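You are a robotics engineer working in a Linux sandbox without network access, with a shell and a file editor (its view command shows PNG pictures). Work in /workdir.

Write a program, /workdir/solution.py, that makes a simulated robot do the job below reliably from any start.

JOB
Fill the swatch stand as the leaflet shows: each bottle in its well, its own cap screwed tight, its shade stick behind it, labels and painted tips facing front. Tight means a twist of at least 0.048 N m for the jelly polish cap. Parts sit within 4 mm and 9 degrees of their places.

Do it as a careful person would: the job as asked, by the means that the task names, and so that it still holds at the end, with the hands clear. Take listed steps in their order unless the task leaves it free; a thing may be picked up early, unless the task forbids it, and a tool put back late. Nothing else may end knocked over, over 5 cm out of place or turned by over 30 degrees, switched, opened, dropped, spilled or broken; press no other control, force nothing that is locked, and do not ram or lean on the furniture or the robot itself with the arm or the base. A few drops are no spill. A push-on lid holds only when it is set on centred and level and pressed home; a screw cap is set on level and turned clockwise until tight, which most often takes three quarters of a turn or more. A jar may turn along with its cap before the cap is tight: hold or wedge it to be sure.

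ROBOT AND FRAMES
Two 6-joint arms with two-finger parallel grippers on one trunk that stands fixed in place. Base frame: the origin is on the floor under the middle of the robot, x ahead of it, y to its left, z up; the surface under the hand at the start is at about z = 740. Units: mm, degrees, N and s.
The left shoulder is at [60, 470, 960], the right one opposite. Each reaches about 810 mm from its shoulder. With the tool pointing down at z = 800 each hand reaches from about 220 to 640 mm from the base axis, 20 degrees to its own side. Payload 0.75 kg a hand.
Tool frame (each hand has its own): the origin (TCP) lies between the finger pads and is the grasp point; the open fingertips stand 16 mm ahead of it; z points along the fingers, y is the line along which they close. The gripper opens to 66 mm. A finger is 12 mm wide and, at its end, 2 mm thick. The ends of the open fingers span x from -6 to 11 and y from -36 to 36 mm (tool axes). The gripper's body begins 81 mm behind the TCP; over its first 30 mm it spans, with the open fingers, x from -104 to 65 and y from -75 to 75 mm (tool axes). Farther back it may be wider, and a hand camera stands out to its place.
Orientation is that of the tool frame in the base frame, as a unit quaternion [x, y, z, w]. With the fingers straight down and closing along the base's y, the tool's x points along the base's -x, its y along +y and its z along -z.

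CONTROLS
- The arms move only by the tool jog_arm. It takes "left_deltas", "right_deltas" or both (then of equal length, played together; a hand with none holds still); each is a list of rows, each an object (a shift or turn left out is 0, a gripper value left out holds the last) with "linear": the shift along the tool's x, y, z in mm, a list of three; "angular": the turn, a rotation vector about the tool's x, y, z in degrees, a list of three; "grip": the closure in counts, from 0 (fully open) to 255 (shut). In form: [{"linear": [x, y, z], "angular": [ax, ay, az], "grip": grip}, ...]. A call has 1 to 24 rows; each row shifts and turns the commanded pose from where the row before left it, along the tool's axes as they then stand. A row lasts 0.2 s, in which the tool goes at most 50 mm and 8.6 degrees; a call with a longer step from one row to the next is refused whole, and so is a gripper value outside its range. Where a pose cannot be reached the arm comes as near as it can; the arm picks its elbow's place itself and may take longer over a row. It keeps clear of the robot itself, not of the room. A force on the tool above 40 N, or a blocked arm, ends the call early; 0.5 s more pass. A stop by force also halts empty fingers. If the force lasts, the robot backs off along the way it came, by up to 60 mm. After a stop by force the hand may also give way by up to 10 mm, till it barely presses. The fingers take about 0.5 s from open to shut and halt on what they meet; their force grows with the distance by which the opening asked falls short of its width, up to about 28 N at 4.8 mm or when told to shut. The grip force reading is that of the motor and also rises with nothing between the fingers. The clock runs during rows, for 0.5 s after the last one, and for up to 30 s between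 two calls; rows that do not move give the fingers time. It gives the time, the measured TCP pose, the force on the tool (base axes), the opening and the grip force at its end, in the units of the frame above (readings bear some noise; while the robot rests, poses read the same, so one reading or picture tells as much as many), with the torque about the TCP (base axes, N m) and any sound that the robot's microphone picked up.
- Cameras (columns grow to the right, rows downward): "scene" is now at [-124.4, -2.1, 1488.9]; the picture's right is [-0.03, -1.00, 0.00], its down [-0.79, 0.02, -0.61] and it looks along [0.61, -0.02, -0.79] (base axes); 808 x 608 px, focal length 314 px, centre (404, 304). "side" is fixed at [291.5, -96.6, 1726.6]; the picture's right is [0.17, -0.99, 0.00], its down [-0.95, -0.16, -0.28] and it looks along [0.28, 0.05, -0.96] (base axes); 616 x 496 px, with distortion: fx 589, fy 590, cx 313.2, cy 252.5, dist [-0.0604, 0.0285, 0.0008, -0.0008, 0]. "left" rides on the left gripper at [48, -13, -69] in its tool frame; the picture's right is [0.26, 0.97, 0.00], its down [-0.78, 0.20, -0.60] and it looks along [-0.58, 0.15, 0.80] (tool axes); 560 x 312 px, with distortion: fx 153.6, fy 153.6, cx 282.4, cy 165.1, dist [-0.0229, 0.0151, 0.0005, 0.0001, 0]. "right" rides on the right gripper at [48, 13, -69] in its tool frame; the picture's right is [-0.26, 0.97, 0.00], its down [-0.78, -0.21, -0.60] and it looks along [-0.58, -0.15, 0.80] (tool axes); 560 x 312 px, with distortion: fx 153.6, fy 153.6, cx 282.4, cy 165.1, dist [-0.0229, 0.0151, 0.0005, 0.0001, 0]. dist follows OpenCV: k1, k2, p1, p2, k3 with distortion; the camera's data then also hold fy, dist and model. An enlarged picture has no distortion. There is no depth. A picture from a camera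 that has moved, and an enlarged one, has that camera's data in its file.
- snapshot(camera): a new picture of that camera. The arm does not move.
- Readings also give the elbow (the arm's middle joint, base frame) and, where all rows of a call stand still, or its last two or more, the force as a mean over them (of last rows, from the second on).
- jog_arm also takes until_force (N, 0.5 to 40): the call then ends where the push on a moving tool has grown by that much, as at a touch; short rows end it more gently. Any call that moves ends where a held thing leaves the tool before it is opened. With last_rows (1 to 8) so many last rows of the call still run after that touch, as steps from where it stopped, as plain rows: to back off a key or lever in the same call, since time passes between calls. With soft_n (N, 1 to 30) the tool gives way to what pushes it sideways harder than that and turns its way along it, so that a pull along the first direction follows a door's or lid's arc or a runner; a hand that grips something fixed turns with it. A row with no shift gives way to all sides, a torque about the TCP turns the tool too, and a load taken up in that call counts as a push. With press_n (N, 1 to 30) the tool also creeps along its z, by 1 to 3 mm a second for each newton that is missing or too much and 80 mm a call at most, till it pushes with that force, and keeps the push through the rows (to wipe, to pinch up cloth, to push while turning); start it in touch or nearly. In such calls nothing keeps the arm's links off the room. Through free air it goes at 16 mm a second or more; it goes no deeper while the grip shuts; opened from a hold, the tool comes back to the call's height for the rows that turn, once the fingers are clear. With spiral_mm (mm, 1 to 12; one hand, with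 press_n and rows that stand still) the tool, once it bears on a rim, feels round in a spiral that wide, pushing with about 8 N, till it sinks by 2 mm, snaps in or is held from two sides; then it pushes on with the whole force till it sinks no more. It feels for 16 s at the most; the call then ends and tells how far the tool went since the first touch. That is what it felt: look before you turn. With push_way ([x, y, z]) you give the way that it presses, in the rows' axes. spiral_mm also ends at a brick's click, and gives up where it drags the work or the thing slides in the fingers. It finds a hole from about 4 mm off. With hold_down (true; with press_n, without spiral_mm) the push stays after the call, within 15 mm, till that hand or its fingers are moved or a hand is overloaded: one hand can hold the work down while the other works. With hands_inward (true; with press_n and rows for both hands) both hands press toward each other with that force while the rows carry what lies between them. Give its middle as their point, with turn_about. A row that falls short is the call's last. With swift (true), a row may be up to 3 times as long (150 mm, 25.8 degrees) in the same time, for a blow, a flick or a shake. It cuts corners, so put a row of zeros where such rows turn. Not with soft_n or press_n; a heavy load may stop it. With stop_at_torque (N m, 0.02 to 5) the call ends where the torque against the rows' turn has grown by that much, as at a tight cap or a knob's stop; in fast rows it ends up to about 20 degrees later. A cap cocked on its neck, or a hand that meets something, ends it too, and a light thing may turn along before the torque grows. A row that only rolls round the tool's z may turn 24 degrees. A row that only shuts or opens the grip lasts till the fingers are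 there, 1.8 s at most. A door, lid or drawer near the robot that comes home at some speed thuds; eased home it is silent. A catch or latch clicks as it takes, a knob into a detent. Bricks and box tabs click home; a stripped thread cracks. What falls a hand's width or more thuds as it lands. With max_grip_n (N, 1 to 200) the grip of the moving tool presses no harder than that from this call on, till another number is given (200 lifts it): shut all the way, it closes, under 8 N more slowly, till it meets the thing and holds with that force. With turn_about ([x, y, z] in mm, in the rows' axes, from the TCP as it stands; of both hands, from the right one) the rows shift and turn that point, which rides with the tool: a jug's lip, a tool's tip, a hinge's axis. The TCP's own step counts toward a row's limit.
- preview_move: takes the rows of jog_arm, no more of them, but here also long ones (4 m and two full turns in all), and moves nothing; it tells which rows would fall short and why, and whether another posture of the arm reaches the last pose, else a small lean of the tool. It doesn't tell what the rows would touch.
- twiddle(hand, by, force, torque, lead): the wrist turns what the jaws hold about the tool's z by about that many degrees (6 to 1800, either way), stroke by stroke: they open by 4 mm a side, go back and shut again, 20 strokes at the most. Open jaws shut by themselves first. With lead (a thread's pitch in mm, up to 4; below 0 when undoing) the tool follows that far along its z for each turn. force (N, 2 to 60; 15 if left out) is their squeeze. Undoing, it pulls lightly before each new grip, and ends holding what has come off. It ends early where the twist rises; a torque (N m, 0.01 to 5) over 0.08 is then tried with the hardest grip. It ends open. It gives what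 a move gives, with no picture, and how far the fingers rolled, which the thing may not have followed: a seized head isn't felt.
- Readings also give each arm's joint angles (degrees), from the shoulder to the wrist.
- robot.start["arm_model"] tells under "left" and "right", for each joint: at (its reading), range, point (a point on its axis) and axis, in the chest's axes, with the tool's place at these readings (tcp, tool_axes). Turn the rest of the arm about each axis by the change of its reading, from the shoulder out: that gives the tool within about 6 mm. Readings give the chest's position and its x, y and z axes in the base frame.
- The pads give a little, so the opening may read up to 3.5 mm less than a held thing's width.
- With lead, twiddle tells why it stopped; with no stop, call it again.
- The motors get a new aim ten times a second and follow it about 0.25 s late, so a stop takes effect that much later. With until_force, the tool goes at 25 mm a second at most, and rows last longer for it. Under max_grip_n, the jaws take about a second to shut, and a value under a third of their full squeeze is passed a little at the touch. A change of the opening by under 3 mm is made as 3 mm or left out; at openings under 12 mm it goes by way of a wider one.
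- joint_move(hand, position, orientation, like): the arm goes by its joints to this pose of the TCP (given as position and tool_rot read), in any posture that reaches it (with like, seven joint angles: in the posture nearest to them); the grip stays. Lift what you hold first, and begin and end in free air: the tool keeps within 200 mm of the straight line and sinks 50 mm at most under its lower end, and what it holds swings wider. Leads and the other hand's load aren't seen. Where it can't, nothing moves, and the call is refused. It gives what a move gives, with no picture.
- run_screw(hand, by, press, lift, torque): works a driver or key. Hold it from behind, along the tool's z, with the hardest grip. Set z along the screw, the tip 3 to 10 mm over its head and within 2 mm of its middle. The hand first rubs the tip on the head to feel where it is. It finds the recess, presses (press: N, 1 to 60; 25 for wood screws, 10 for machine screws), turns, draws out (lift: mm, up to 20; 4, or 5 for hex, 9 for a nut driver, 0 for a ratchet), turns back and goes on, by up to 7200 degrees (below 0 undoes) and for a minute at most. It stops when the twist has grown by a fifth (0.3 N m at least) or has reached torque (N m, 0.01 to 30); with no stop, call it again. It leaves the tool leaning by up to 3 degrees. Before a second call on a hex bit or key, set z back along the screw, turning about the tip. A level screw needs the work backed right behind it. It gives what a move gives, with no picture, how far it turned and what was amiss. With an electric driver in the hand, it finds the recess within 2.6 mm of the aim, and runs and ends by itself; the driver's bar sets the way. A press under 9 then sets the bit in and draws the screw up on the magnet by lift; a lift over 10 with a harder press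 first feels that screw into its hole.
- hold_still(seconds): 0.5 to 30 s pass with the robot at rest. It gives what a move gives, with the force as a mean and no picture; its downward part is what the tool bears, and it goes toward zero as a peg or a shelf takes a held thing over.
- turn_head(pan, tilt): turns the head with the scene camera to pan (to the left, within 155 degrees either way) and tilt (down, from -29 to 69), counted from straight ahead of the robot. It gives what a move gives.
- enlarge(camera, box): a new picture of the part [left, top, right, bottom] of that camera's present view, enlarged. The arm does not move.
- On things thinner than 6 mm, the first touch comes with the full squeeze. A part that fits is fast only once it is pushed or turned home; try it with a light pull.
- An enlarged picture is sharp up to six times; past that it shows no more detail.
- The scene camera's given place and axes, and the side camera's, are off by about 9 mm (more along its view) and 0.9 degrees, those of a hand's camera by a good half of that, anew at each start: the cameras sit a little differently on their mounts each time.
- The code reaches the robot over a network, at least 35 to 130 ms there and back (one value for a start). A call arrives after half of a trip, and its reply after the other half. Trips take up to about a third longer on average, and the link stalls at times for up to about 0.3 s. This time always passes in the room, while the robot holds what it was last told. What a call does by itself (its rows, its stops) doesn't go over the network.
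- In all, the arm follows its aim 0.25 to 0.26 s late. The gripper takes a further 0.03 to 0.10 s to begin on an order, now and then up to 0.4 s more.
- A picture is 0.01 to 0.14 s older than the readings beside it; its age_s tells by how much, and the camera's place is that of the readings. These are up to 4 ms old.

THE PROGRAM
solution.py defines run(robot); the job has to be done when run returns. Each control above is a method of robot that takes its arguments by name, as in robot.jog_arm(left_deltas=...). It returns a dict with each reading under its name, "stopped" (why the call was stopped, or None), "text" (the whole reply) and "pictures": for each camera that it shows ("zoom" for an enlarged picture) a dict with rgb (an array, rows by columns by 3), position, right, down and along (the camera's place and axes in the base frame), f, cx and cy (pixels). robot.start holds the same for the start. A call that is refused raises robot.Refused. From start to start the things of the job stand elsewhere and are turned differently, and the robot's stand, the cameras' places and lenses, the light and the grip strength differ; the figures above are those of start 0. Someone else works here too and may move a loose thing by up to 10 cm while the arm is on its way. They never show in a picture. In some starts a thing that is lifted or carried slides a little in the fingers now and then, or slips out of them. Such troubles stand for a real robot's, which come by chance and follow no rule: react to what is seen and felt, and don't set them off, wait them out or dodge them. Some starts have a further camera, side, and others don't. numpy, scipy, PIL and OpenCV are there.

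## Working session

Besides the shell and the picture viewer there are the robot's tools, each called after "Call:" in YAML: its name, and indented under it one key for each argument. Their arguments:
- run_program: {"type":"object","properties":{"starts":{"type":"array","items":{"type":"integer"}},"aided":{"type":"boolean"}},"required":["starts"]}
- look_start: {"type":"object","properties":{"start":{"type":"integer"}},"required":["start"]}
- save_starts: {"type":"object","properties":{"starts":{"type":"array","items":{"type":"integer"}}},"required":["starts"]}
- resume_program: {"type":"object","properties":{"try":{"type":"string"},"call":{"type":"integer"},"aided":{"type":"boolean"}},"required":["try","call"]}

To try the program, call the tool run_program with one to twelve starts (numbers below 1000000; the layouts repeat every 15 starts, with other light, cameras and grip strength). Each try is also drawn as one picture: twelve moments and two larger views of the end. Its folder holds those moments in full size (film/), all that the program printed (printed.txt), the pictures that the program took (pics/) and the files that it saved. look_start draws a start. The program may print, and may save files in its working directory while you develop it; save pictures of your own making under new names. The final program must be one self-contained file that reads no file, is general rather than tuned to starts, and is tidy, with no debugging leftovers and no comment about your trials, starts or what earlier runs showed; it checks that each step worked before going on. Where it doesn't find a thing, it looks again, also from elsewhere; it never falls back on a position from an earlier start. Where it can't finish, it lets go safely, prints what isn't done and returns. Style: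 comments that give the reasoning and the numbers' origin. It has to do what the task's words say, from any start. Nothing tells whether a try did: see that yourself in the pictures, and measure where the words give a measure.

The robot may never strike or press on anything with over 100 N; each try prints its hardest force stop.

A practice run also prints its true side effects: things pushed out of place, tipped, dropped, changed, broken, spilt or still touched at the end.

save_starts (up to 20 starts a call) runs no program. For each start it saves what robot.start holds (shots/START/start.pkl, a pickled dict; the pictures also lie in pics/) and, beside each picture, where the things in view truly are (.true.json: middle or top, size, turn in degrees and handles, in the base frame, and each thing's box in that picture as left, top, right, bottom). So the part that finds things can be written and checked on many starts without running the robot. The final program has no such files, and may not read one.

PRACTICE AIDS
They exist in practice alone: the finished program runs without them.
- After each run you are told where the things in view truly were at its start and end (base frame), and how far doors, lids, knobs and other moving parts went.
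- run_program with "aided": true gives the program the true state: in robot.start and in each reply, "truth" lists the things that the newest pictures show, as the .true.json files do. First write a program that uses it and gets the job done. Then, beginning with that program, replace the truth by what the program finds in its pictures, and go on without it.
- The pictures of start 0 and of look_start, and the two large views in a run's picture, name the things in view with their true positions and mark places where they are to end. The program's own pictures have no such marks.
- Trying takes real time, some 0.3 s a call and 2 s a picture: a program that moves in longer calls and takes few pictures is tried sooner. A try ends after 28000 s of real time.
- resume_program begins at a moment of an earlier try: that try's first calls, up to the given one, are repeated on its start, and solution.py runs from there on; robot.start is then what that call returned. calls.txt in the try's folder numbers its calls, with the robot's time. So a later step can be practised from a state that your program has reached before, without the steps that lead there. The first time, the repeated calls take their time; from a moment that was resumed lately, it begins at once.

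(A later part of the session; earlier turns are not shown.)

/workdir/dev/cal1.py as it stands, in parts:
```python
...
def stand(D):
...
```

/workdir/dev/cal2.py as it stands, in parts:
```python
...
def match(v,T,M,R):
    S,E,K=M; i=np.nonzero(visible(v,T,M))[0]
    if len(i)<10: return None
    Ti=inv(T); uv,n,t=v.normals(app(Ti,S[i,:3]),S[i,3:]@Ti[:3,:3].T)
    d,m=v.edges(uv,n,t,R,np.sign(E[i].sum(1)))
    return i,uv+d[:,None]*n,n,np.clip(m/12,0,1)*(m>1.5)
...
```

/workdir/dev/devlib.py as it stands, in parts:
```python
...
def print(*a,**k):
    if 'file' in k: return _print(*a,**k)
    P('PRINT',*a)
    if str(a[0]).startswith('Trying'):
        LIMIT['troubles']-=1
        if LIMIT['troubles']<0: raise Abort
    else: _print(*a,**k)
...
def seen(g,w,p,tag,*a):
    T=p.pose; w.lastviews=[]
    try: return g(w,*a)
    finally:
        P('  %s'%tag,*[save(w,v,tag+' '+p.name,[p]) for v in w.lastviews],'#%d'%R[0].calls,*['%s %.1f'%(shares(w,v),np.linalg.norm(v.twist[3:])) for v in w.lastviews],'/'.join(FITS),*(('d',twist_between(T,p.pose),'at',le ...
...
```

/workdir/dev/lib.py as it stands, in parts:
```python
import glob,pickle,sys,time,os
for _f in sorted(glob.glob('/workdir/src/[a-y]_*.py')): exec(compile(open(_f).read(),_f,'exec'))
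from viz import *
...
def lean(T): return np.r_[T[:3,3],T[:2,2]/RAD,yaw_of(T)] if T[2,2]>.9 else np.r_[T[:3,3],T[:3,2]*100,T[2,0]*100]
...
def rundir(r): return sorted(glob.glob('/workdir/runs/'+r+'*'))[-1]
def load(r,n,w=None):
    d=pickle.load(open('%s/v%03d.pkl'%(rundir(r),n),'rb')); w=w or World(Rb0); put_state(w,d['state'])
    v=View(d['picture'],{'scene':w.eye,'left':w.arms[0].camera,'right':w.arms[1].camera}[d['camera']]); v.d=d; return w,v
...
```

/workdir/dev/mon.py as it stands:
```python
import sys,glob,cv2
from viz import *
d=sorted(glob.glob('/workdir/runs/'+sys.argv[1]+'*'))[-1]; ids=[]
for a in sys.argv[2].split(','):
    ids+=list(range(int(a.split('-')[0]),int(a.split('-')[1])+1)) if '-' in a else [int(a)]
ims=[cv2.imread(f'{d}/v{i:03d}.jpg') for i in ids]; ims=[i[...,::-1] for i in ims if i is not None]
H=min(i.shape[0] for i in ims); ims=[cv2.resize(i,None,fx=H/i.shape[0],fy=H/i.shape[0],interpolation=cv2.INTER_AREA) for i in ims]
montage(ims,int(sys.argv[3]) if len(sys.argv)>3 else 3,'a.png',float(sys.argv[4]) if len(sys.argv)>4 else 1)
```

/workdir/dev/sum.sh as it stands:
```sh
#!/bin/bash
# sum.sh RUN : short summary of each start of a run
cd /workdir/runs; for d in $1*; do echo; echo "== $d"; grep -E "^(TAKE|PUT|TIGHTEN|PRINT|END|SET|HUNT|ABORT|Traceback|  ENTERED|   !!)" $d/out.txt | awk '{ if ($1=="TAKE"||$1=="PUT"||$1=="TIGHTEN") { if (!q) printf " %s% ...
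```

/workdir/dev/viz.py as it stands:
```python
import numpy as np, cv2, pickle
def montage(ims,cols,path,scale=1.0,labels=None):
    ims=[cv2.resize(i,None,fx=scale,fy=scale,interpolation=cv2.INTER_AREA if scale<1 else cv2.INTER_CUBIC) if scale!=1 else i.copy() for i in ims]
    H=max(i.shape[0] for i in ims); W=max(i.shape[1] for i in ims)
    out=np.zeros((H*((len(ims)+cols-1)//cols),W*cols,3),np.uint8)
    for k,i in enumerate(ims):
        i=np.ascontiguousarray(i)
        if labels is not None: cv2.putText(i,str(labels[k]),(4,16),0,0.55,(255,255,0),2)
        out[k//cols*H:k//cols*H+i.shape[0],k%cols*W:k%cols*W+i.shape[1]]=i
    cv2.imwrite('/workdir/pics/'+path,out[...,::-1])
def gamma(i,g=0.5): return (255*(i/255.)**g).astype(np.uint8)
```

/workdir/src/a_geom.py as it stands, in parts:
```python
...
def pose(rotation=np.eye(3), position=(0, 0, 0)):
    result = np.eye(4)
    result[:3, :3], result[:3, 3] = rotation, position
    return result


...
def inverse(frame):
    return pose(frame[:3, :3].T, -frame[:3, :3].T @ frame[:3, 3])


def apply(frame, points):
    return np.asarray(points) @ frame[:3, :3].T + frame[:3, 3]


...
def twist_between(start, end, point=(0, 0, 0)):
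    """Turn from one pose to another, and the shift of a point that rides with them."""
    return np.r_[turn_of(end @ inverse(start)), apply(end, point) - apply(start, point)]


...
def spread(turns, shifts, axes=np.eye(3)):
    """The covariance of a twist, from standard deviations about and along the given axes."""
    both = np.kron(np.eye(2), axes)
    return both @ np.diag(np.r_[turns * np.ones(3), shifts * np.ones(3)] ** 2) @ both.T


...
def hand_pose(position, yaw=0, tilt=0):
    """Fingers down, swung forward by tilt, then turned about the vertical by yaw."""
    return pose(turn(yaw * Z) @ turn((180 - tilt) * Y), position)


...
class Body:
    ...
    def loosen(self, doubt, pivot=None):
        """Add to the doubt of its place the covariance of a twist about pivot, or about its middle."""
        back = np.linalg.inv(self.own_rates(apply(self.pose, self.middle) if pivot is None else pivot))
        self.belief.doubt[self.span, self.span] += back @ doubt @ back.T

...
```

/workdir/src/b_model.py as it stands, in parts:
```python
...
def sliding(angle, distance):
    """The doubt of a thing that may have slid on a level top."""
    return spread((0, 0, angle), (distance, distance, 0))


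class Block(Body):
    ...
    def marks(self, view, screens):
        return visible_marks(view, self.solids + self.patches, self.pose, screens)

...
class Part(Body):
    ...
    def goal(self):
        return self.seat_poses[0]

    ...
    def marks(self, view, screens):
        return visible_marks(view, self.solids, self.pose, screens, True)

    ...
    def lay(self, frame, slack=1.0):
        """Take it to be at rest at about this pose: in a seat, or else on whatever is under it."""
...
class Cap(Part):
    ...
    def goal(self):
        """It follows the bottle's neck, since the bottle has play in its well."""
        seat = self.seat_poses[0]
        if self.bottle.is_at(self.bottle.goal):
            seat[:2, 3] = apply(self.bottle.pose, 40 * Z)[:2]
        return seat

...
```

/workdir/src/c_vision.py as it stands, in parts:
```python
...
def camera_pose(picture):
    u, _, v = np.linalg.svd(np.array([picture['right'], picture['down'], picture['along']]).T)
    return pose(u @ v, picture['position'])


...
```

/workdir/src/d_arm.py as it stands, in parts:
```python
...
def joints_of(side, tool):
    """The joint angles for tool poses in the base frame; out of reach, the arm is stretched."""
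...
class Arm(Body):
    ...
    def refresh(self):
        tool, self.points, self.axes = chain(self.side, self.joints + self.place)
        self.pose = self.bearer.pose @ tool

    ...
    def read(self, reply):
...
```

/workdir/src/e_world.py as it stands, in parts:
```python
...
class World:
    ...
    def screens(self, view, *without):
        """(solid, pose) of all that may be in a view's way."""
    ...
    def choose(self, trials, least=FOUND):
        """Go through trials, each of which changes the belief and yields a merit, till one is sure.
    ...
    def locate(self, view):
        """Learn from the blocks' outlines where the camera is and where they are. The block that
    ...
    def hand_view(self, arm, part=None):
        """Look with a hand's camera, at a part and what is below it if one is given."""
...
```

```bash
cd /workdir; dev/sum.sh 034; for k in 143 148; do grep -E "^  held [0-9]+ [0-9]+ " runs/034_start$k/out.txt | sed -E 's/#[0-9]+ //; s/ at \[ *([^ ]+) +([^ ]+) +([^ ]+) +([^ ]+) +([^ ]+) +[^]]*\] TRUE-est/ p\4,\5/; s/  +/ /g; s/\[ /[/g' | cut -c7-150 | head -32; echo; done
```

```text
== 034_start143
 TAb1 PUb1(9) TAc1 PUc1(9)(9) TAs1 PUs1 TAs1 PUs1(11) TAb3 PUb3 TAb3 PUb3(8) TAc3 PUc3(7)(9) TAs3 PUs3(9)
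PRINT Not done: bottle 02 Coral, bottle 04 Blush, bottle 05 Dusk, bottle 06 Reef, cap 02 Coral, cap 04 Blush, cap 05 Dusk, cap 06 

END #288 clock 509 real 770 cpu 54 pics 117

== 034_start145
 TAb1 PUb1(9) TAc1 PUc1(7)(8) TAs1 PUs1 TAs1 PUs1(7) TAb3 PUb3 TAb3 PUb3(8) TAc3 PUc3(7)(10) TAs3 PUs3(15)
PRINT Not done: bottle 02 Coral, bottle 04 Blush, bottle 05 Dusk, bottle 06 Reef, cap 02 Coral, cap 04 Blush, cap 05 Dusk, cap 06 

END #293 clock 494 real 775 cpu 53 pics 121

== 034_start147
 TAb1 PUb1(8) TAc1 PUc1(12)(11) TAs1 TAs1 PUs1 TAs1 PUs1(9) TAb3 PUb3 TAb3 PUb3(8) TAc3 PUc3(10)(10) TAs3 PUs3 TAs3
PRINT Trying again, since there is no way to bring stick 03 Ice to its place.
 TAs3 PUs3(10)
PRINT Not done: bottle 02 Coral, bottle 04 Blush, bottle 05 Dusk, bottle 06 Reef, cap 02 Coral, cap 04 Blush, cap 05 Dusk, cap 06 

END #334 clock 599 real 931 cpu 68 pics 134

== 034_start148
 TAb5 PUb5 TAb5 PUb5(8) TAc5 PUc5(8)(8) TAs5 TAs5 PUs5 TAs5 PUs5(62)
PRINT Trying again, since stick 05 Dusk does not go in.
 PUs5(13) TAb1 PUb1(8) TAc1 PUc1(8)(13) TAs1 PUs1 TAs1 PUs1(9)
PRINT Not done: bottle 02 Coral, bottle 03 Ice, bottle 04 Blush, bottle 06 Reef, cap 02 Coral, cap 03 Ice, cap 04 Blush, cap 06 Re

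END #408 clock 726 real 1231 cpu 74 pics 160
16 17 98.7. 3.5 .9... 0.6 0.79/0.76/0.78 d [0.2 0.8 0.1 -0.7 -3.4 0.1] p1.4,-0.1 [0.2 3.5 -1.6] y-90.0 t1
18 19 98.7. 2.8 .9... 0.6 0.91 d [-0.1 -0. 0.4 -0.3 2.6 -0.7] p0.1,0.1 [0.1 0.5 -0.3] y-90.0 t2
20 21 98.9. 0.2 .9... 0.3 0.85 d [0. 0.2 0.2 -0.7 -0.5 0.1] p0.9,-0.4 [1.1 0.3 0. ] y-91.0 t2
28 29 88.7. 4.8 ..... 0.0 0.82 d [0.4 0.8 -0.4 -3. 1.2 -3.8] p0.6,1. [2.8 -2.8 0.6] y-92.0 t1
30 31 99.6. 3.4 ..... 0.0 0.75/0.77/0.74 d [0.3 -0.1 -0. 1.9 -1.9 1.9] p-0.4,0.1 [0.7 -0. -0.4] y-91.0 t0
32 33 97.7. 1.3 ..... 0.0 0.79/0.77/0.65 d [0.2 0.1 0.2 0.7 0.4 -1. ] p0.8,0.2 [-0.1 -1.2 -0.1] y-90.0 t1
34 35 96.7. 0.6 ..... 0.0 0.89 d [0.1 0.1 -0. 0.1 0.5 -0.5] p0.1,-0.1 [-0.3 -1.5 0.7] y-90.0 t0
36 37 96.8. 0.4 ..... 0.0 0.93 d [0.2 0.1 0. 0. 0.1 -0.5] p0.3,0.5 [-0.8 -1.1 -0. ] y-90.0 t0
43 44 99... 4.8 98... 3.2 0.94/0.92 d [-0.5 -0.3 -0.6 -1.4 -1.2 -5.8] p-97.1,-23.8 [-1.3 -1.4 0.9] y104.0 t90
45 46 99... 0.5 99... 0.2 1.00/0.96 d [-0.4 -0.1 -0.1 0. -0.3 -0.5] p-96.7,-25.3 [-2. -1.2 1.6] y105.0 t91
47 48 99... 0.1 99... 0.2 1.00/0.95 d [-0.2 -0.1 -0. 0. 0. -0.1] p-96.7,-25.5 [-2.1 -1. 1. ] y105.0 t91
54 55 99.7. 1.7 ..... 0.0 0.90 d [-0.1 -0.5 -0.3 1.1 -1.4 1.1] p0.3,0.1 [2.3 -0.1 -2.3] y-90.0 t3
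56 57 99.7. 0.4 ..... 0.0 0.82 d [-0. -0.1 0.1 0.1 -0.4 -0.1] p0.,0. [2. 0.6 -1.3] y-90.0 t3
58 59 99.8. 0.4 ..... 0.0 0.80/0.81/0.87 d [-0. -0.1 0.1 0.3 -0.4 -0.2] p0.4,-0.5 [1.9 0.2 -1.2] y-90.0 t3
65 66 88.5. 2.6 99... 1.2 0.76/0.80/0.76 d [0.5 -0.3 -0.3 1.5 -1.4 1.1] p-0.2,-0.4 [-1.7 1.8 0. ] y-77.0 t1
67 68 99.4. 3.4 99... 0.1 0.70/0.68/0.74 d [0.4 -0.1 0.5 -1.2 3.5 -0.2] p0.,-0.1 [0.1 -1.1 0.6] y-77.0 t0
69 70 98.0. 0.8 99... 0.1 0.97/0.70 d [-0.1 0.5 -0.2 0.6 -0.3 -0.8] p0.7,0. [-0.9 -1.4 1.1] y-77.0 t0
76 77 88..8 0.7 .9... 0.2 0.56/0.68/0.61 d [0.2 1.9 0.5 -0.4 -0.1 0.6] p2.5,-0.6 [0.9 -0.5 -0.8] y-91.0 t3
78 79 .7..9 0.7 ..... 0.0 0.61/0.61/0.53 d [-0.1 0.8 0.3 -0.2 0.6 -0.4] p1.3,-0.1 [0.5 -0.6 -0. ] y-92.0 t5
80 81 .7..9 0.3 ..... 0.0 0.48/0.57/0.33 d [-0.2 4.4 -0.1 0.8 -0.2 0.1] p5.,0.7 [-1.5 -1. -0.6] y-92.0 t6
87 88 97.7. 4.3 .7... 1.5 0.67/0.70/0.70 d [0.1 0.1 -0.1 -0.7 -0.9 -4.1] p0.1,0.6 [1.4 0.8 3.4] y-119.0 t1
89 90 96.9. 2.3 .8... 0.7 0.67/0.67/0.70 d [0.8 -0.6 -0. 1.2 1.2 2.2] p-0.5,-0.8 [0. -2.2 -0.3] y-120.0 t1
91 92 96... 0.3 .9... 0.4 0.64/0.64/0.64 d [0.1 -0.1 0. -0.1 0.4 0.1] p0.3,0.4 [-0. -1.6 -0.5] y-119.0 t2
93 94 97... 0.3 .8... 0.6 0.71/0.72/0.72 d [0. -0.1 -0. -0.3 0.2 0. ] p0.,0.3 [-0.6 -1.7 0.4] y-119.0 t1
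95 96 97... 0.2 .8... 0.3 0.59/0.63/0.62 d [0.1 -0.1 -0. -0.1 0.4 0.1] p0.4,0.5 [0.8 -1.2 0.4] y-120.0 t1
102 103 98... 0.7 ..... 0.0 0.92 d [-0.1 -0.3 0.1 0.6 0.5 0.3] p0.,-0.3 [0.8 -1.4 -1.3] y-92.0 t2
104 105 98... 0.1 ..... 0.0 0.93 d [0.1 -0. 0.2 0.1 0.1 0. ] p0.,-0.5 [-0.1 -1.2 -0.3] y-93.0 t2
106 107 99... 0.3 ..... 0.0 0.93 d [0.1 -0.2 -0.1 0.1 0. -0.2] p0.4,0.4 [0.8 -1.2 -0.4] y-92.0 t1

15 16 888.. 0.9 99... 1.2 0.76/0.56/0.82/0.57/0.83/0.57 d [-1.9 0.5 0.2 0.4 -1.4 0.5] p1.1,1.2 [8.9 8.9 2. ] y1.0 t2
17 18 988.. 0.3 9.... 0.1 0.78/0.59/0.81/0.60/0.79/0.58 d [-0.2 0.3 0.1 -0.1 0.1 0.4] p0.3,0.2 [8.8 8.1 2.5] y0.0 t1
19 20 998.. 0.1 9.... 0.1 0.80/0.45/0.76/0.45/0.80/0.41 d [-0.2 0.2 0.1 -0. 0. 0.2] p0.1,0.1 [8.1 7.8 2.4] y0.0 t1
27 28 976.7 3.9 .9... 1.6 0.65/0.70/0.72 d [-0.6 -0. 0.5 -1. 3.4 1.1] p0.4,0.8 [4.7 -1.2 -1.9] y-88.0 t1
29 30 985.7 2.9 .9... 0.5 0.72/0.76/0.73 d [-0. -0.1 -0.1 0.9 -2.4 -1.3] p0.,0.3 [3.6 0.7 -0.3] y-89.0 t1
31 32 986.7 1.0 .9... 0.1 0.80 d [-0.1 0.2 0.1 -1.4 0.5 0.4] p1.,0.3 [4.8 0.6 -0.7] y-89.0 t1
40 41 98858 0.8 ..... 0.0 0.60/0.59/0.60 d [0.1 -0.5 0.4 0.7 -0.4 -0.6] p-0.5,0.3 [-59.2 -117.3 -59. ] y-90.0 t0
42 43 99958 1.1 .6... 1.1 0.56/0.57/0.57 d [-0.1 -0.2 -0.1 -0.1 -1. -0.6] p0.1,0.1 [-58.2 -118.5 -48.6] y-90.0 t0
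44 45 98956 1.4 .8... 0.7 0.51/0.53/0.54 d [0.1 -0.3 0.3 -0.9 -0. 0.7] p0.6,0.3 [-55.6 -119.3 -40.5] y-90.0 t0
46 47 986.6 0.2 .9... 0.6 0.66/0.67/0.52 d [-0. 0.2 -0.1 0. -0.1 0.3] p0.2,-0.1 [-58.4 -119.3 -26.4] y-90.0 t0
48 49 996.7 0.7 .9... 0.9 0.48/0.48/0.24 d [0.1 -0. -0.1 -0.2 0.3 -0.7] p0.7,0.3 [-57.6 -117.7 -16.9] y-90.0 t0
56 57 889.. 5.2 9.... 0.0 0.95 d [1. 1.2 -0.1 -0.2 0.8 -6.8] p-97.8,20.7 [6.2 7.5 2.3] y76.0 t89
58 59 999.. 1.1 9.... 0.0 0.96 d [0.2 0.4 -0. 0. -0.3 0.7] p-97.8,20.9 [6.3 7.2 0.2] y76.0 t91
60 61 99... 0.4 9.... 0.1 0.96 d [0.1 0.3 -0. -0.1 -0.2 -0.4] p-97.7,21.3 [6.9 8.3 0.6] y75.0 t91
67 68 99..6 5.1 .7..6 0.9 0.87/0.75 d [-0.5 0.4 -0.5 -3. 2.3 2.9] p1.4,0.8 [6.2 -3.3 -6.1] y-91.0 t3
69 70 98..7 0.9 .6..5 0.4 0.67/0.66/0.66 d [-0.3 -0.1 -0.1 0. -0.3 -0.9] p0.,-0. [5.6 -3.3 -3.8] y-90.0 t2
71 72 98..7 0.2 .8..0 0.7 0.76/0.84/0.81 d [0.4 4.5 0.5 -5.6 0.3 -0.5] p4.3,-0.5 [6.6 -3.6 -3.3] y-90.0 t3
73 74 87..6 2.4 .8..5 1.7 0.85 d [-0.2 -0.2 -0.3 0.2 -0.9 -1.7] p-0.,0.4 [5.8 -2.5 -0.7] y-90.0 t1
75 76 98..7 4.8 .8..5 1.7 0.74/0.81/0.80 d [-0.8 0.5 -1.3 -3.4 2.4 1.7] p0.5,1. [8.3 -5. -2.4] y-91.0 t1
77 78 77..8 2.3 .8..6 0.4 0.75/0.77/0.78 d [0. -0.2 0.1 2.3 -2.3 -2.2] p-0.2,0.1 [5.5 -1.2 -0.1] y-89.0 t2
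79 80 79..7 0.2 .7..6 2.7 0.78/0.88/0.87 d [-0.5 -4. -0. 5.4 -0.9 0.4] p-3.7,0.8 [3.4 -0.8 -0.1] y-89.0 t1
81 82 98..7 3.3 .7..0 1.7 0.80 d [-0.5 0.2 1. -2.4 1.2 1.6] p0.3,0.8 [5.6 -2.8 -1.9] y-89.0 t3
83 84 98..7 4.4 .7..5 1.6 0.68/0.73/0.61 d [-0.4 0.1 -0.1 -3.1 2.2 2.4] p0.3,0.2 [7.7 -4.6 -4. ] y-91.0 t4
85 86 98..8 0.7 .6..6 2.5 0.74/0.74/0.76 d [0.2 0.3 -0.4 -0.3 0.8 0.4] p0.4,-0.7 [6.2 -4.6 -4. ] y-92.0 t4
87 88 97..7 0.3 .7..0 0.9 0.83 d [-0.3 0. -0.3 0.4 -0.4 0.4] p-0.3,0.5 [4.7 -3.6 -3.8] y-91.0 t6
92 93 99..6 4.0 ..... 0.0 0.78/0.91 d [0.5 4.4 -1.1 -5.9 3.4 3.2] p4.7,-0.6 [3.6 -2.9 -4. ] y-92.0 t6
94 95 97..7 0.9 ..... 0.0 0.85 d [-0.1 0.1 0.2 -0.7 -0.5 -0.5] p0.2,0. [3.3 -2. -3.3] y-90.0 t2
96 97 98..7 0.3 ..... 0.0 0.87 d [0. 0. -0.1 0. 0.1 0.3] p0.,0.1 [3.4 -1.9 -3.1] y-91.0 t2
98 99 99..7 0.2 ..... 0.0 0.95 d [0. 0.1 0.2 -0.3 0.1 -0.1] p0.9,0. [3. -2.4 -2.6] y-91.0 t3
105 106 99.7. 5.3 .9... 0.6 0.87 d [0.5 -0. -0.9 2.1 -3.7 3.3] p0.2,-0.2 [2.2 4. -1.3] y-89.0 t2
107 108 99.7. 3.7 .8... 0.1 0.85 d [0. 0.1 -0. 1.9 2.9 -1.2] p0.2,-0.2 [0.9 0.9 0.1] y-88.0 t2
109 110 98.7. 1.5 .8... 0.1 0.61/0.66/0.61 d [-0. 0.1 -0.2 -0.5 -1.3 0.7] p1.,-0.3 [1.1 2.3 -0.6] y-89.0 t1
```

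```bash
cd /workdir/dev && python mon.py 034_start143 19,31,57,79,90,105 3 0.85 && cp ../pics/a.png ../pics/b.png; python mon.py 034_start148 30,43,68,70,71,72 3 0.85; python - <<'E'
import cv2,numpy as np
a,b=cv2.imread('/workdir/pics/b.png'),cv2.imread('/workdir/pics/a.png'); cv2.imwrite('/workdir/pics/a.png',np.vstack([a,b]))
E
```

```text
(no output)
```

View /workdir/pics/a.png

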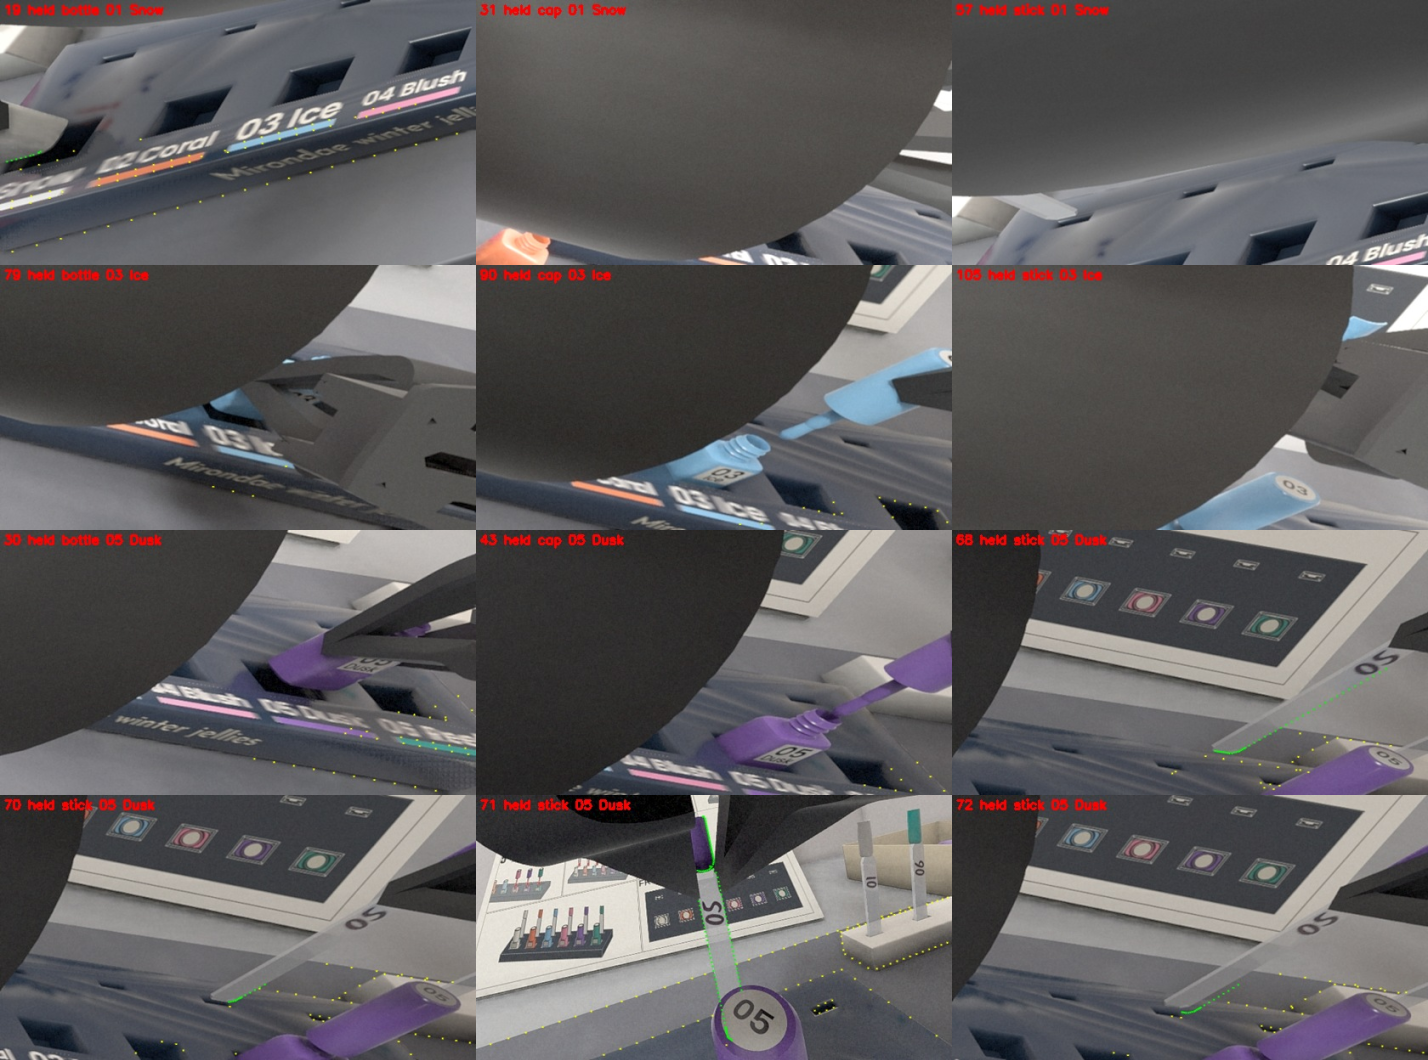

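```bash
cd /workdir/dev && grep -E "cal |mount|FIND" ../runs/034_start148/out.txt | sed -E 's/b1:.*blocks/ blocks/' | cut -c1-190 | head -12; sed -n '/^TAKE bottle 05/,/^PUT/p' ../runs/034_start148/out.txt | cut -c1-200| head -9; cat > p4.py <<'E'
from lib import *
import re
cases=[]
for k in (143,147,148):
    r='034_start%d'%k; seen=set()
    for l in open(rundir(r)+'/out.txt'):
        m=re.match(r'  held (\d+) (\d+) ',l)
        if m:
            w,v=load(r,int(m.group(2))); arm=next(a for a in w.arms if a.load); p=arm.load
            if np.linalg.norm((p.pose-p.goal)[:2,3])<8 and p.pose[2,3]-p.goal[2,3]<28 and p.name not in seen: seen.add(p.name); cases.append((w,v,arm,p))
print([c[3].name[0]+str(c[3].shade+1) for c in cases])
for x,y,z,yaw,tilt,op in [(300,400,1000,0,0,12),(300,400,1000,20,0,12),(400,400,1000,25,0,12),(400,400,1000,40,0,12),(420,400,950,35,0,12),(420,400,950,70,35,66),(450,420,950,75,45,66),(450,420,950,75,45,12),(400,420,980,65,40,12)]:
    out=[]
    for w,v,arm,p in cases:
        o=w.arms[arm is w.arms[0]]; o.joints=joints_of(o.side,hand_pose((x,o.side*y,z),-o.side*yaw,tilt)); o.hand.opening=op; w.belief.refresh()
        v.centre=np.array([282.,165]); v.focal=153.6
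        loc=apply(inverse(v.pose),apply(p.pose,p.middle)); 
        out.append('%d/%d'%(len(p.marks(v,w.screens(v,p))),np.degrees(np.arccos(loc[2]/np.linalg.norm(loc)))))
    print((x,y,z,yaw,tilt,op),o.joints.round(),' '.join(out))
E
python p4.py
```

```text
FIND #8 [0, 1, 2]  blocks [0. 0. 0.] [-0.6  0.1  0. ] [ 0.3 -0.1 -0.1] [-0.5  0.2 -0.1] [-0.5 -0.4  0.1]
mount left 1.00 [ 0.5  1.2 -0.4  1.5 -0.5 -5.2]
  cal 3 86.57 [  0.3  -1.2   0.6  -4.9 -14.5   0.4] bias [ 0.1 -0.1 -0.2 -1.  -1.1  0.7] base [602.4 -46.6 777.7   0.    0.   -0.8] stand [-7.3 -0.6  3.2]
  cal 4 79.67 [ 1.6 -0.2  0.4  2.9  2.2 -0.6] bias [-0.1 -0.4 -0.7 -0.9 -0.3 -1.5] base [598.7 -48.1 783.4   0.1  -0.   -2.7] stand [-9.2 -2.4  2.7]
  cal 5 9977. [-0.6  0.5 -0.1  2.1 -0.6  2. ] bias [-0.1 -0.1 -1.2 -0.4  0.2 -1.3] base [596.7 -49.  781.3   0.1   0.   -2.5] stand [-7.5 -1.4  2.7]
  cal 6 99.6. [ 0.4  0.  -0.2 -0.4  0.2  0.9] bias [-0.1  0.1 -1.2 -0.5  0.1 -1.5] base [596.6 -49.1 779.    0.1   0.   -2.7] stand [-7.  -1.5  2.9]
mount right 1.00 [ 0.2  0.9 -0.2 -5.8  2.2  5.5]
  cal 7 99947 [  2.6  -1.2  -2.5   4.9 -13.7   3.4] bias [-0.1 -0.3 -0.3  1.1 -1.6  1.9] base [588.4 -37.8 775.5   0.    0.    0.1] stand [-7.  -1.4  2.9]
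  cal 8 89706 [ 1.  -0.4 -0.1 -2.2 -0.  -0.3] bias [-0.  -0.4 -0.8  0.9 -1.2  3.4] base [592.2 -37.8 778.9   0.    0.   -1.1] stand [-7.  -1.5  2.8]
  cal 9 899.6 [ 0.7  0.6 -0.1 -0.6  0.8 -0.2] bias [ 0.  -0.6 -0.6  1.1 -1.   3.8] base [591.5 -39.  779.1   0.    0.1  -1.5] stand [-6.9 -1.6  2.8]
  cal 10 999.6 [-0.3 -0.1  0.1  1.2 -1.   0.2] bias [ 0.  -0.3 -0.9  1.  -0.8  4. ] base [592.6 -38.3 778.8   0.    0.1  -1.7] stand [-7.  -1.7  2.7]
FIND #254 [89, 90, 91]  blocks [0.  0.1 0. ] [-0.5  0.1  0. ] [ 0.7 -0.2 -0.2] [ 0.3 -0.1  0.2] [-0.1 -0.4 -0. ]
TAKE bottle 05 Dusk  #38 clock 73 real 97 cpu 22 stand [-7.  -1.7  2.7]
 plan left tilt 36 res 6 elbow 38 [ -12.  193.  -24.    0.   -0. -141.]  cpu 0.2
  see 11 #41 98.6. 1.6 0.81/0.81 d [-0.  -0.   0.6 -0.2  0.3  0. ] at [ -12.3  193.8  -24.    -0.     0.  -139.9] TRUE-est [16.8  1.2 -0. ] y129.0 t0
   nudge (-0.3 -0.8 0)
  see 12 #43 99.8. 0.3 0.73/0.71 d [-0.   0.   0.2 -0.1  0.  -0. ] at [ -12.4  193.8  -24.    -0.     0.  -139.7] TRUE-est [16.9  1.2 -0. ] y129.0 t0
   nudge (-0.8 -0.1 0)
  see 13 #45 98.8. 0.2 0.69/0.67 d [-0.   0.   0.3  0.  -0.   0. ] at [ -12.4  193.8  -23.9    0.     0.1 -139.4] TRUE-est [16.9  1.2 -0.1] y129.0 t0
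  shut 21.60 19.60
  held 14 #48 99.6. 0.3 0.71/0.71/0.74 d [-0.3  0.7  0.  -0.9  0.6  0.3] at [ -13.5  194.5    2.8    1.     0.3 -139.3] TRUE-est [17.6  1.4  0.2] y129.0 t0
['b1', 'c1', 's1', 'b3', 'c3', 's3', 'b1', 'c1', 's1', 'b3', 'c3', 's3', 'b5', 'c5', 's5', 'b1', 'c1', 's1']
(300, 400, 1000, 0, 0, 12) [ 16. -19. 122.  -0.  78.  16.] 39/61 39/52 0/61 60/55 74/58 140/56 48/57 0/49 110/57 55/53 68/55 46/53 57/58 68/60 110/58 52/58 0/48 97/59
(300, 400, 1000, 20, 0, 12) [ 16. -19. 122.   0.  78.  -4.] 0/50 0/41 0/50 0/45 0/47 0/45 0/46 0/39 0/47 0/43 0/45 0/44 0/47 0/49 0/47 0/47 0/39 0/48
(400, 400, 1000, 25, 0, 12) [ 12.  -1. 103.   0.  78. -13.] 0/52 0/44 0/52 0/47 0/50 0/47 0/48 0/41 0/48 0/44 0/47 0/45 0/48 0/51 0/48 0/49 0/39 0/49
(400, 400, 1000, 40, 0, 12) [ 12.  -1. 103.   0.  78. -28.] 0/44 0/36 0/44 0/40 0/42 0/39 0/40 0/34 0/41 0/37 0/40 0/38 0/41 0/43 0/41 0/41 0/33 0/41
(420, 400, 950, 35, 0, 12) [ 11.   5. 105.   0.  70. -24.] 0/51 0/44 0/51 0/47 0/49 0/46 0/47 0/41 0/47 0/44 0/47 0/44 0/47 0/50 0/47 0/48 0/40 0/48
(420, 400, 950, 70, 35, 66) [ -7.   0. 119.  41.  59. -98.] 61/16 87/10 142/13 76/13 76/14 127/9 53/9 84/6 150/8 74/6 73/9 113/8 61/9 78/10 144/7 58/11 88/2 133/8
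(450, 420, 950, 75, 45, 66) [ -14.    9.  112.   50.   68. -112.] 69/15 88/10 146/11 76/14 78/12 155/8 55/8 85/1 149/3 77/3 74/2 131/2 62/8 82/7 142/4 61/12 89/6 137/8
(450, 420, 950, 75, 45, 12) [ -14.    9.  112.   50.   68. -112.] 0/15 0/10 0/11 10/14 0/12 0/8 3/8 85/1 149/3 57/3 57/2 131/2 0/8 0/7 142/4 31/12 89/6 0/8
(400, 420, 980, 65, 40, 12) [-13.  -7. 123.  45.  63. -99.] 0/19 0/13 0/15 25/17 0/16 0/11 0/12 72/2 0/8 0/6 0/7 103/3 0/12 0/11 0/8 44/15 41/6 0/11
```

```bash
cd /workdir/dev && python - <<'E'
s=open('p4.py').read()
s=s.replace("print([c[3]","""for w,v,arm,p in cases:
    for q in w.parts[:w.parts.index(p)]: q.lay(q.goal)
print([c[3]""")
i=s.index("for x,y,z,yaw"); j=s.index(":\n",i)
s=s[:i]+"for x,y,z,yaw,tilt,op in [(340,380,1010,62,58,25),(340,380,1010,62,50,25),(400,380,1010,70,58,25),(450,380,1010,78,58,25),(450,380,1060,78,52,25),(400,380,960,70,62,25),(300,380,960,58,62,25)]"+s[j:]
open('p4.py','w').write(s)
E
python p4.py; cat > l1.py <<'E'
from lib import *
w,v=load('034_start148',3)
g=World.fit
def fit(w,view,b):
    T=view.pose; r=g(w,view,b); print(w.kit.loose.index(b),len(b.marks(view,w.screens(view))),'%.2f'%r,twist_between(T,view.pose),lean(w.kit.stand.pose)[[0,1,5]]); return r
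World.fit=fit
w.locate(v)
E
python l1.py; python mon.py 034_start148 3,4 2 1.2
```

```text
['b1', 'c1', 's1', 'b3', 'c3', 's3', 'b1', 'c1', 's1', 'b3', 'c3', 's3', 'b5', 'c5', 's5', 'b1', 'c1', 's1']
(340, 380, 1010, 62, 58, 25) [ -17.  -21.  140.   65.   66. -110.] 58/26 84/22 73/21 72/26 78/22 131/20 49/21 85/17 122/16 69/18 75/15 132/15 60/22 80/19 92/19 51/25 89/22 112/21
(340, 380, 1010, 62, 50, 25) [ -12.  -23.  137.   56.   63. -100.] 58/21 85/17 75/15 70/20 68/17 132/14 48/15 86/11 123/10 71/12 75/9 135/8 59/16 80/13 96/13 53/19 89/16 112/15
(400, 380, 1010, 70, 58, 25) [ -14.   -6.  125.   64.   70. -113.] 60/25 86/23 109/21 66/26 77/22 122/21 50/21 84/18 94/17 72/19 75/15 137/16 57/22 78/19 92/19 55/26 88/24 75/21
(450, 380, 1010, 78, 58, 25) [ -12.    7.  110.   61.   76. -113.] 67/25 88/24 149/20 63/26 77/22 159/21 53/20 82/19 121/17 70/19 75/16 128/17 49/22 80/19 136/19 59/25 89/24 110/22
(450, 380, 1060, 78, 52, 25) [ -10.    2.  102.   53.   80. -100.] 67/24 86/25 152/20 65/26 75/22 161/21 52/20 80/19 138/16 76/19 74/16 155/16 56/21 78/18 147/18 55/25 88/25 145/21
(400, 380, 960, 70, 62, 25) [ -15.    2.  131.   72.   68. -128.] 60/24 85/20 100/19 64/24 79/20 107/19 49/19 85/16 77/15 70/17 78/14 130/15 56/21 80/18 77/18 55/24 88/21 62/20
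(300, 380, 960, 58, 62, 25) [ -22.  -23.  156.   75.   64. -127.] 58/24 84/19 111/19 62/23 79/20 137/18 51/19 86/15 78/15 57/16 73/13 107/13 60/21 81/18 112/18 53/24 86/20 67/20
1 387 0.64 [ -0.29  -2.15   1.07 -10.67 -13.97  -4.64] [-0.56  0.07  0.01]
1 386 0.61 [ -0.34  -2.01   0.66  -8.78 -11.48  -4.23] [ 0.66  1.23 -0.51]
0 116 0.17 [ 0.17 -0.07  0.1  -0.55 -0.71  0.5 ] [-0.55  0.08  0.01]
0 118 1.00 [ 0.75  0.44 -0.29  3.19 -0.2   0.93] [-7.1  -2.35  3.17]
4 58 0.74 [-0.07  0.46  0.01  1.03 -0.21  2.84] [-7.32 -0.72  3.2 ]
4 59 0.71 [-0.33 -0.1  -0.07 -0.75  0.63  1.11] [-7.11 -2.42  3.17]
3 24 0.39 [ 0.06  0.01  0.02  0.   -0.08  0.19] [-7.36 -0.1   3.21]
3 20 0.70 [-0.12  0.01 -0.17  0.3  -1.07 -0.06] [-7.31 -0.56  3.2 ]
```

View /workdir/pics/a.png

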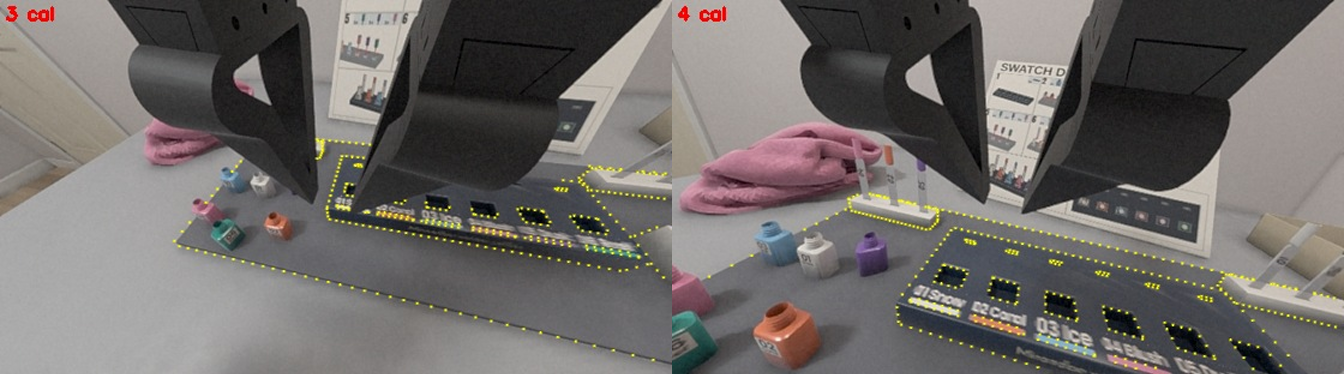

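```bash
cd /workdir/dev && cat > l2.py <<'E'
from lib import *
g=World.fit
def fit(w,view,b):
    T=view.camera.bearer.pose; r=g(w,view,b); print('   ',w.kit.loose.index(b),len(b.marks(view,w.screens(view))),'%.2f'%r,twist_between(T,view.camera.bearer.pose),lean(w.kit.stand.pose)[[0,1,5]]); return r
World.fit=fit
for r,n in (('034_start143',16),('034_start143',18),('032_start147',29),('034_start148',105)):
    w,v=load(r,n); arm=v.camera.bearer.bearer
    told=camera_pose(v.picture); print(r,n,'told cam in reading frame',(inverse(arm.reading)@told)[:3,3],'age',v.picture.get('age_s'),'ways',arm.ways)
    w.locate(v)
E
python l2.py
```

```text
034_start143 16 told cam in reading frame [ 48.36 -13.19 -68.94] age 0.039 ways [ 1.  1.  1. -1. -1.  1.]
    1 250 0.88 [-0.06  0.1   0.03 -0.33 -0.29 -0.73] [-0.04  0.17  0.01]
    3 55 0.63 [ 0.04 -0.04 -0.01 -0.   -0.02  0.06] [-0.    0.2   0.01]
    3 55 0.84 [ 0.49 -0.03 -0.28 -0.47 -1.    0.5 ] [-0.04  0.16  0.01]
    0 19 0.95 [-0.3  -0.14 -0.    0.47 -2.23  0.34] [-0.03  0.14  0.01]
034_start143 18 told cam in reading frame [ 48.3  -13.28 -69.42] age 0.045 ways [-1.  1. -1.  1.  1. -1.]
    1 217 0.88 [-0.13  0.15  0.27 -0.16  2.68 -0.69] [-0.04  0.    0.01]
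    3 42 0.76 [-0.02  0.01 -0.01  0.01  0.01 -0.02] [-0.04  0.    0.01]
    3 42 0.81 [-0.03  0.01  0.01  0.1  -0.08 -0.03] [-0.04  0.    0.01]
    0 20 1.00 [-0.02  0.02 -0.    0.    0.02 -0.01] [-0.05  0.    0.01]
032_start147 29 told cam in reading frame [ 47.31 -12.77 -68.71] age 0.054 ways [ 1.  1. -1. -1. -1.  1.]
    1 228 0.95 [-0.09 -0.12 -0.08 -0.7  -0.26 -0.59] [-0.51  0.17  0.04]
    3 92 0.59 [-0.02  0.02 -0.    0.01  0.01 -0.02] [-0.52  0.16  0.05]
    3 93 0.90 [ 0.22 -0.16 -0.12 -1.29 -1.57  1.08] [-0.51  0.17  0.04]
    0 47 0.98 [-0.12 -0.02  0.08 -0.59 -1.94  0.12] [-0.51  0.16  0.04]
034_start148 105 told cam in reading frame [ 48.62 -12.16 -69.2 ] age 0.021 ways [ 1.  1.  1. -1. -1.  1.]
    1 216 0.90 [ 0.19 -0.32 -0.81  4.17 -0.5   1.41] [-0.35 -0.1  -0.03]
    3 100 0.72 [ 0.1  -0.13  0.   -0.19 -0.11  0.1 ] [-0.38 -0.08 -0.03]
    3 100 0.89 [ 0.01 -0.24 -0.16 -0.23 -1.8   2.31] [-0.35 -0.09 -0.03]
    0 54 0.98 [ 0.09  0.12  0.13 -2.11 -1.65 -0.6 ] [-0.38 -0.13 -0.02]
```

```bash
cd /workdir && cat > dev/ed.py <<'E'
def sub(f,a,b):
    f='/workdir/'+('src/'+f+'.py' if '/' not in f else f)
    s=open(f).read(); assert s.count(a)==1,(f,a,s.count(a)); open(f,'w').write(s.replace(a,b))
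def between(f,a,b,new):
    f='/workdir/src/'+f+'.py'; s=open(f).read(); i=s.index(a); j=s.index(b,i) if b else len(s); open(f,'w').write(s[:i]+new+s[j:])
E
cd dev && python - <<'E'
from ed import *
between('e_world','    def locate(','    def hand_view(','''    def locate(self, view):
        """Learn from the blocks' outlines where the camera is and where they are. The block that
        shows most goes first; if the fit is poor, the mat does, with the camera in more doubt."""
        def block_trials(block):
            yield self.fit(view, block)
            if block is not mat:
                block.loosen(sliding(1.5, 5))       # it was shoved
                yield 0.85 * self.fit(view, block)

        def merit(blocks):
            for block in blocks:
                block.loosen(sliding(0.02, 0.1) * (block is not mat))
            return np.average([self.choose(block_trials(block), 0.45) for block in blocks],
                              weights=[counts[block] for block in blocks])

        def trials(blocks):
            yield merit(blocks)
            view.camera.bearer.loosen(spread(0.6, 3))
            yield 0.9 * merit(sorted(blocks, key=lambda block: block is not mat or counts[mat] < 60))

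        mat, screens = self.kit.mat, self.screens(view)
        counts = {block: count for block in self.kit.loose if (count := len(block.marks(view, screens))) >= 15}
        return self.choose(trials(sorted(counts, key=counts.get, reverse=True)), 0.2) if counts else 0.0

    def share_on_edges(self, view, body):
        """The share of a body's outline that lies on edges as the belief stands."""
        marks = body.marks(view, self.screens(view, *[body] * (body in self.parts)))
        return on_edges(view, marks)

''')
E
grep -n "locate(" ../src/*.py ../dev/devlib.py
```

```text
../src/e_world.py:89:    def locate(self, view):
../src/e_world.py:126:        self.locate(view)
../src/e_world.py:141:        shares = self.locate(view)
../src/e_world.py:159:        for block, share in self.locate(view).items():
../src/e_world.py:347:                self.locate(views[-1])
```

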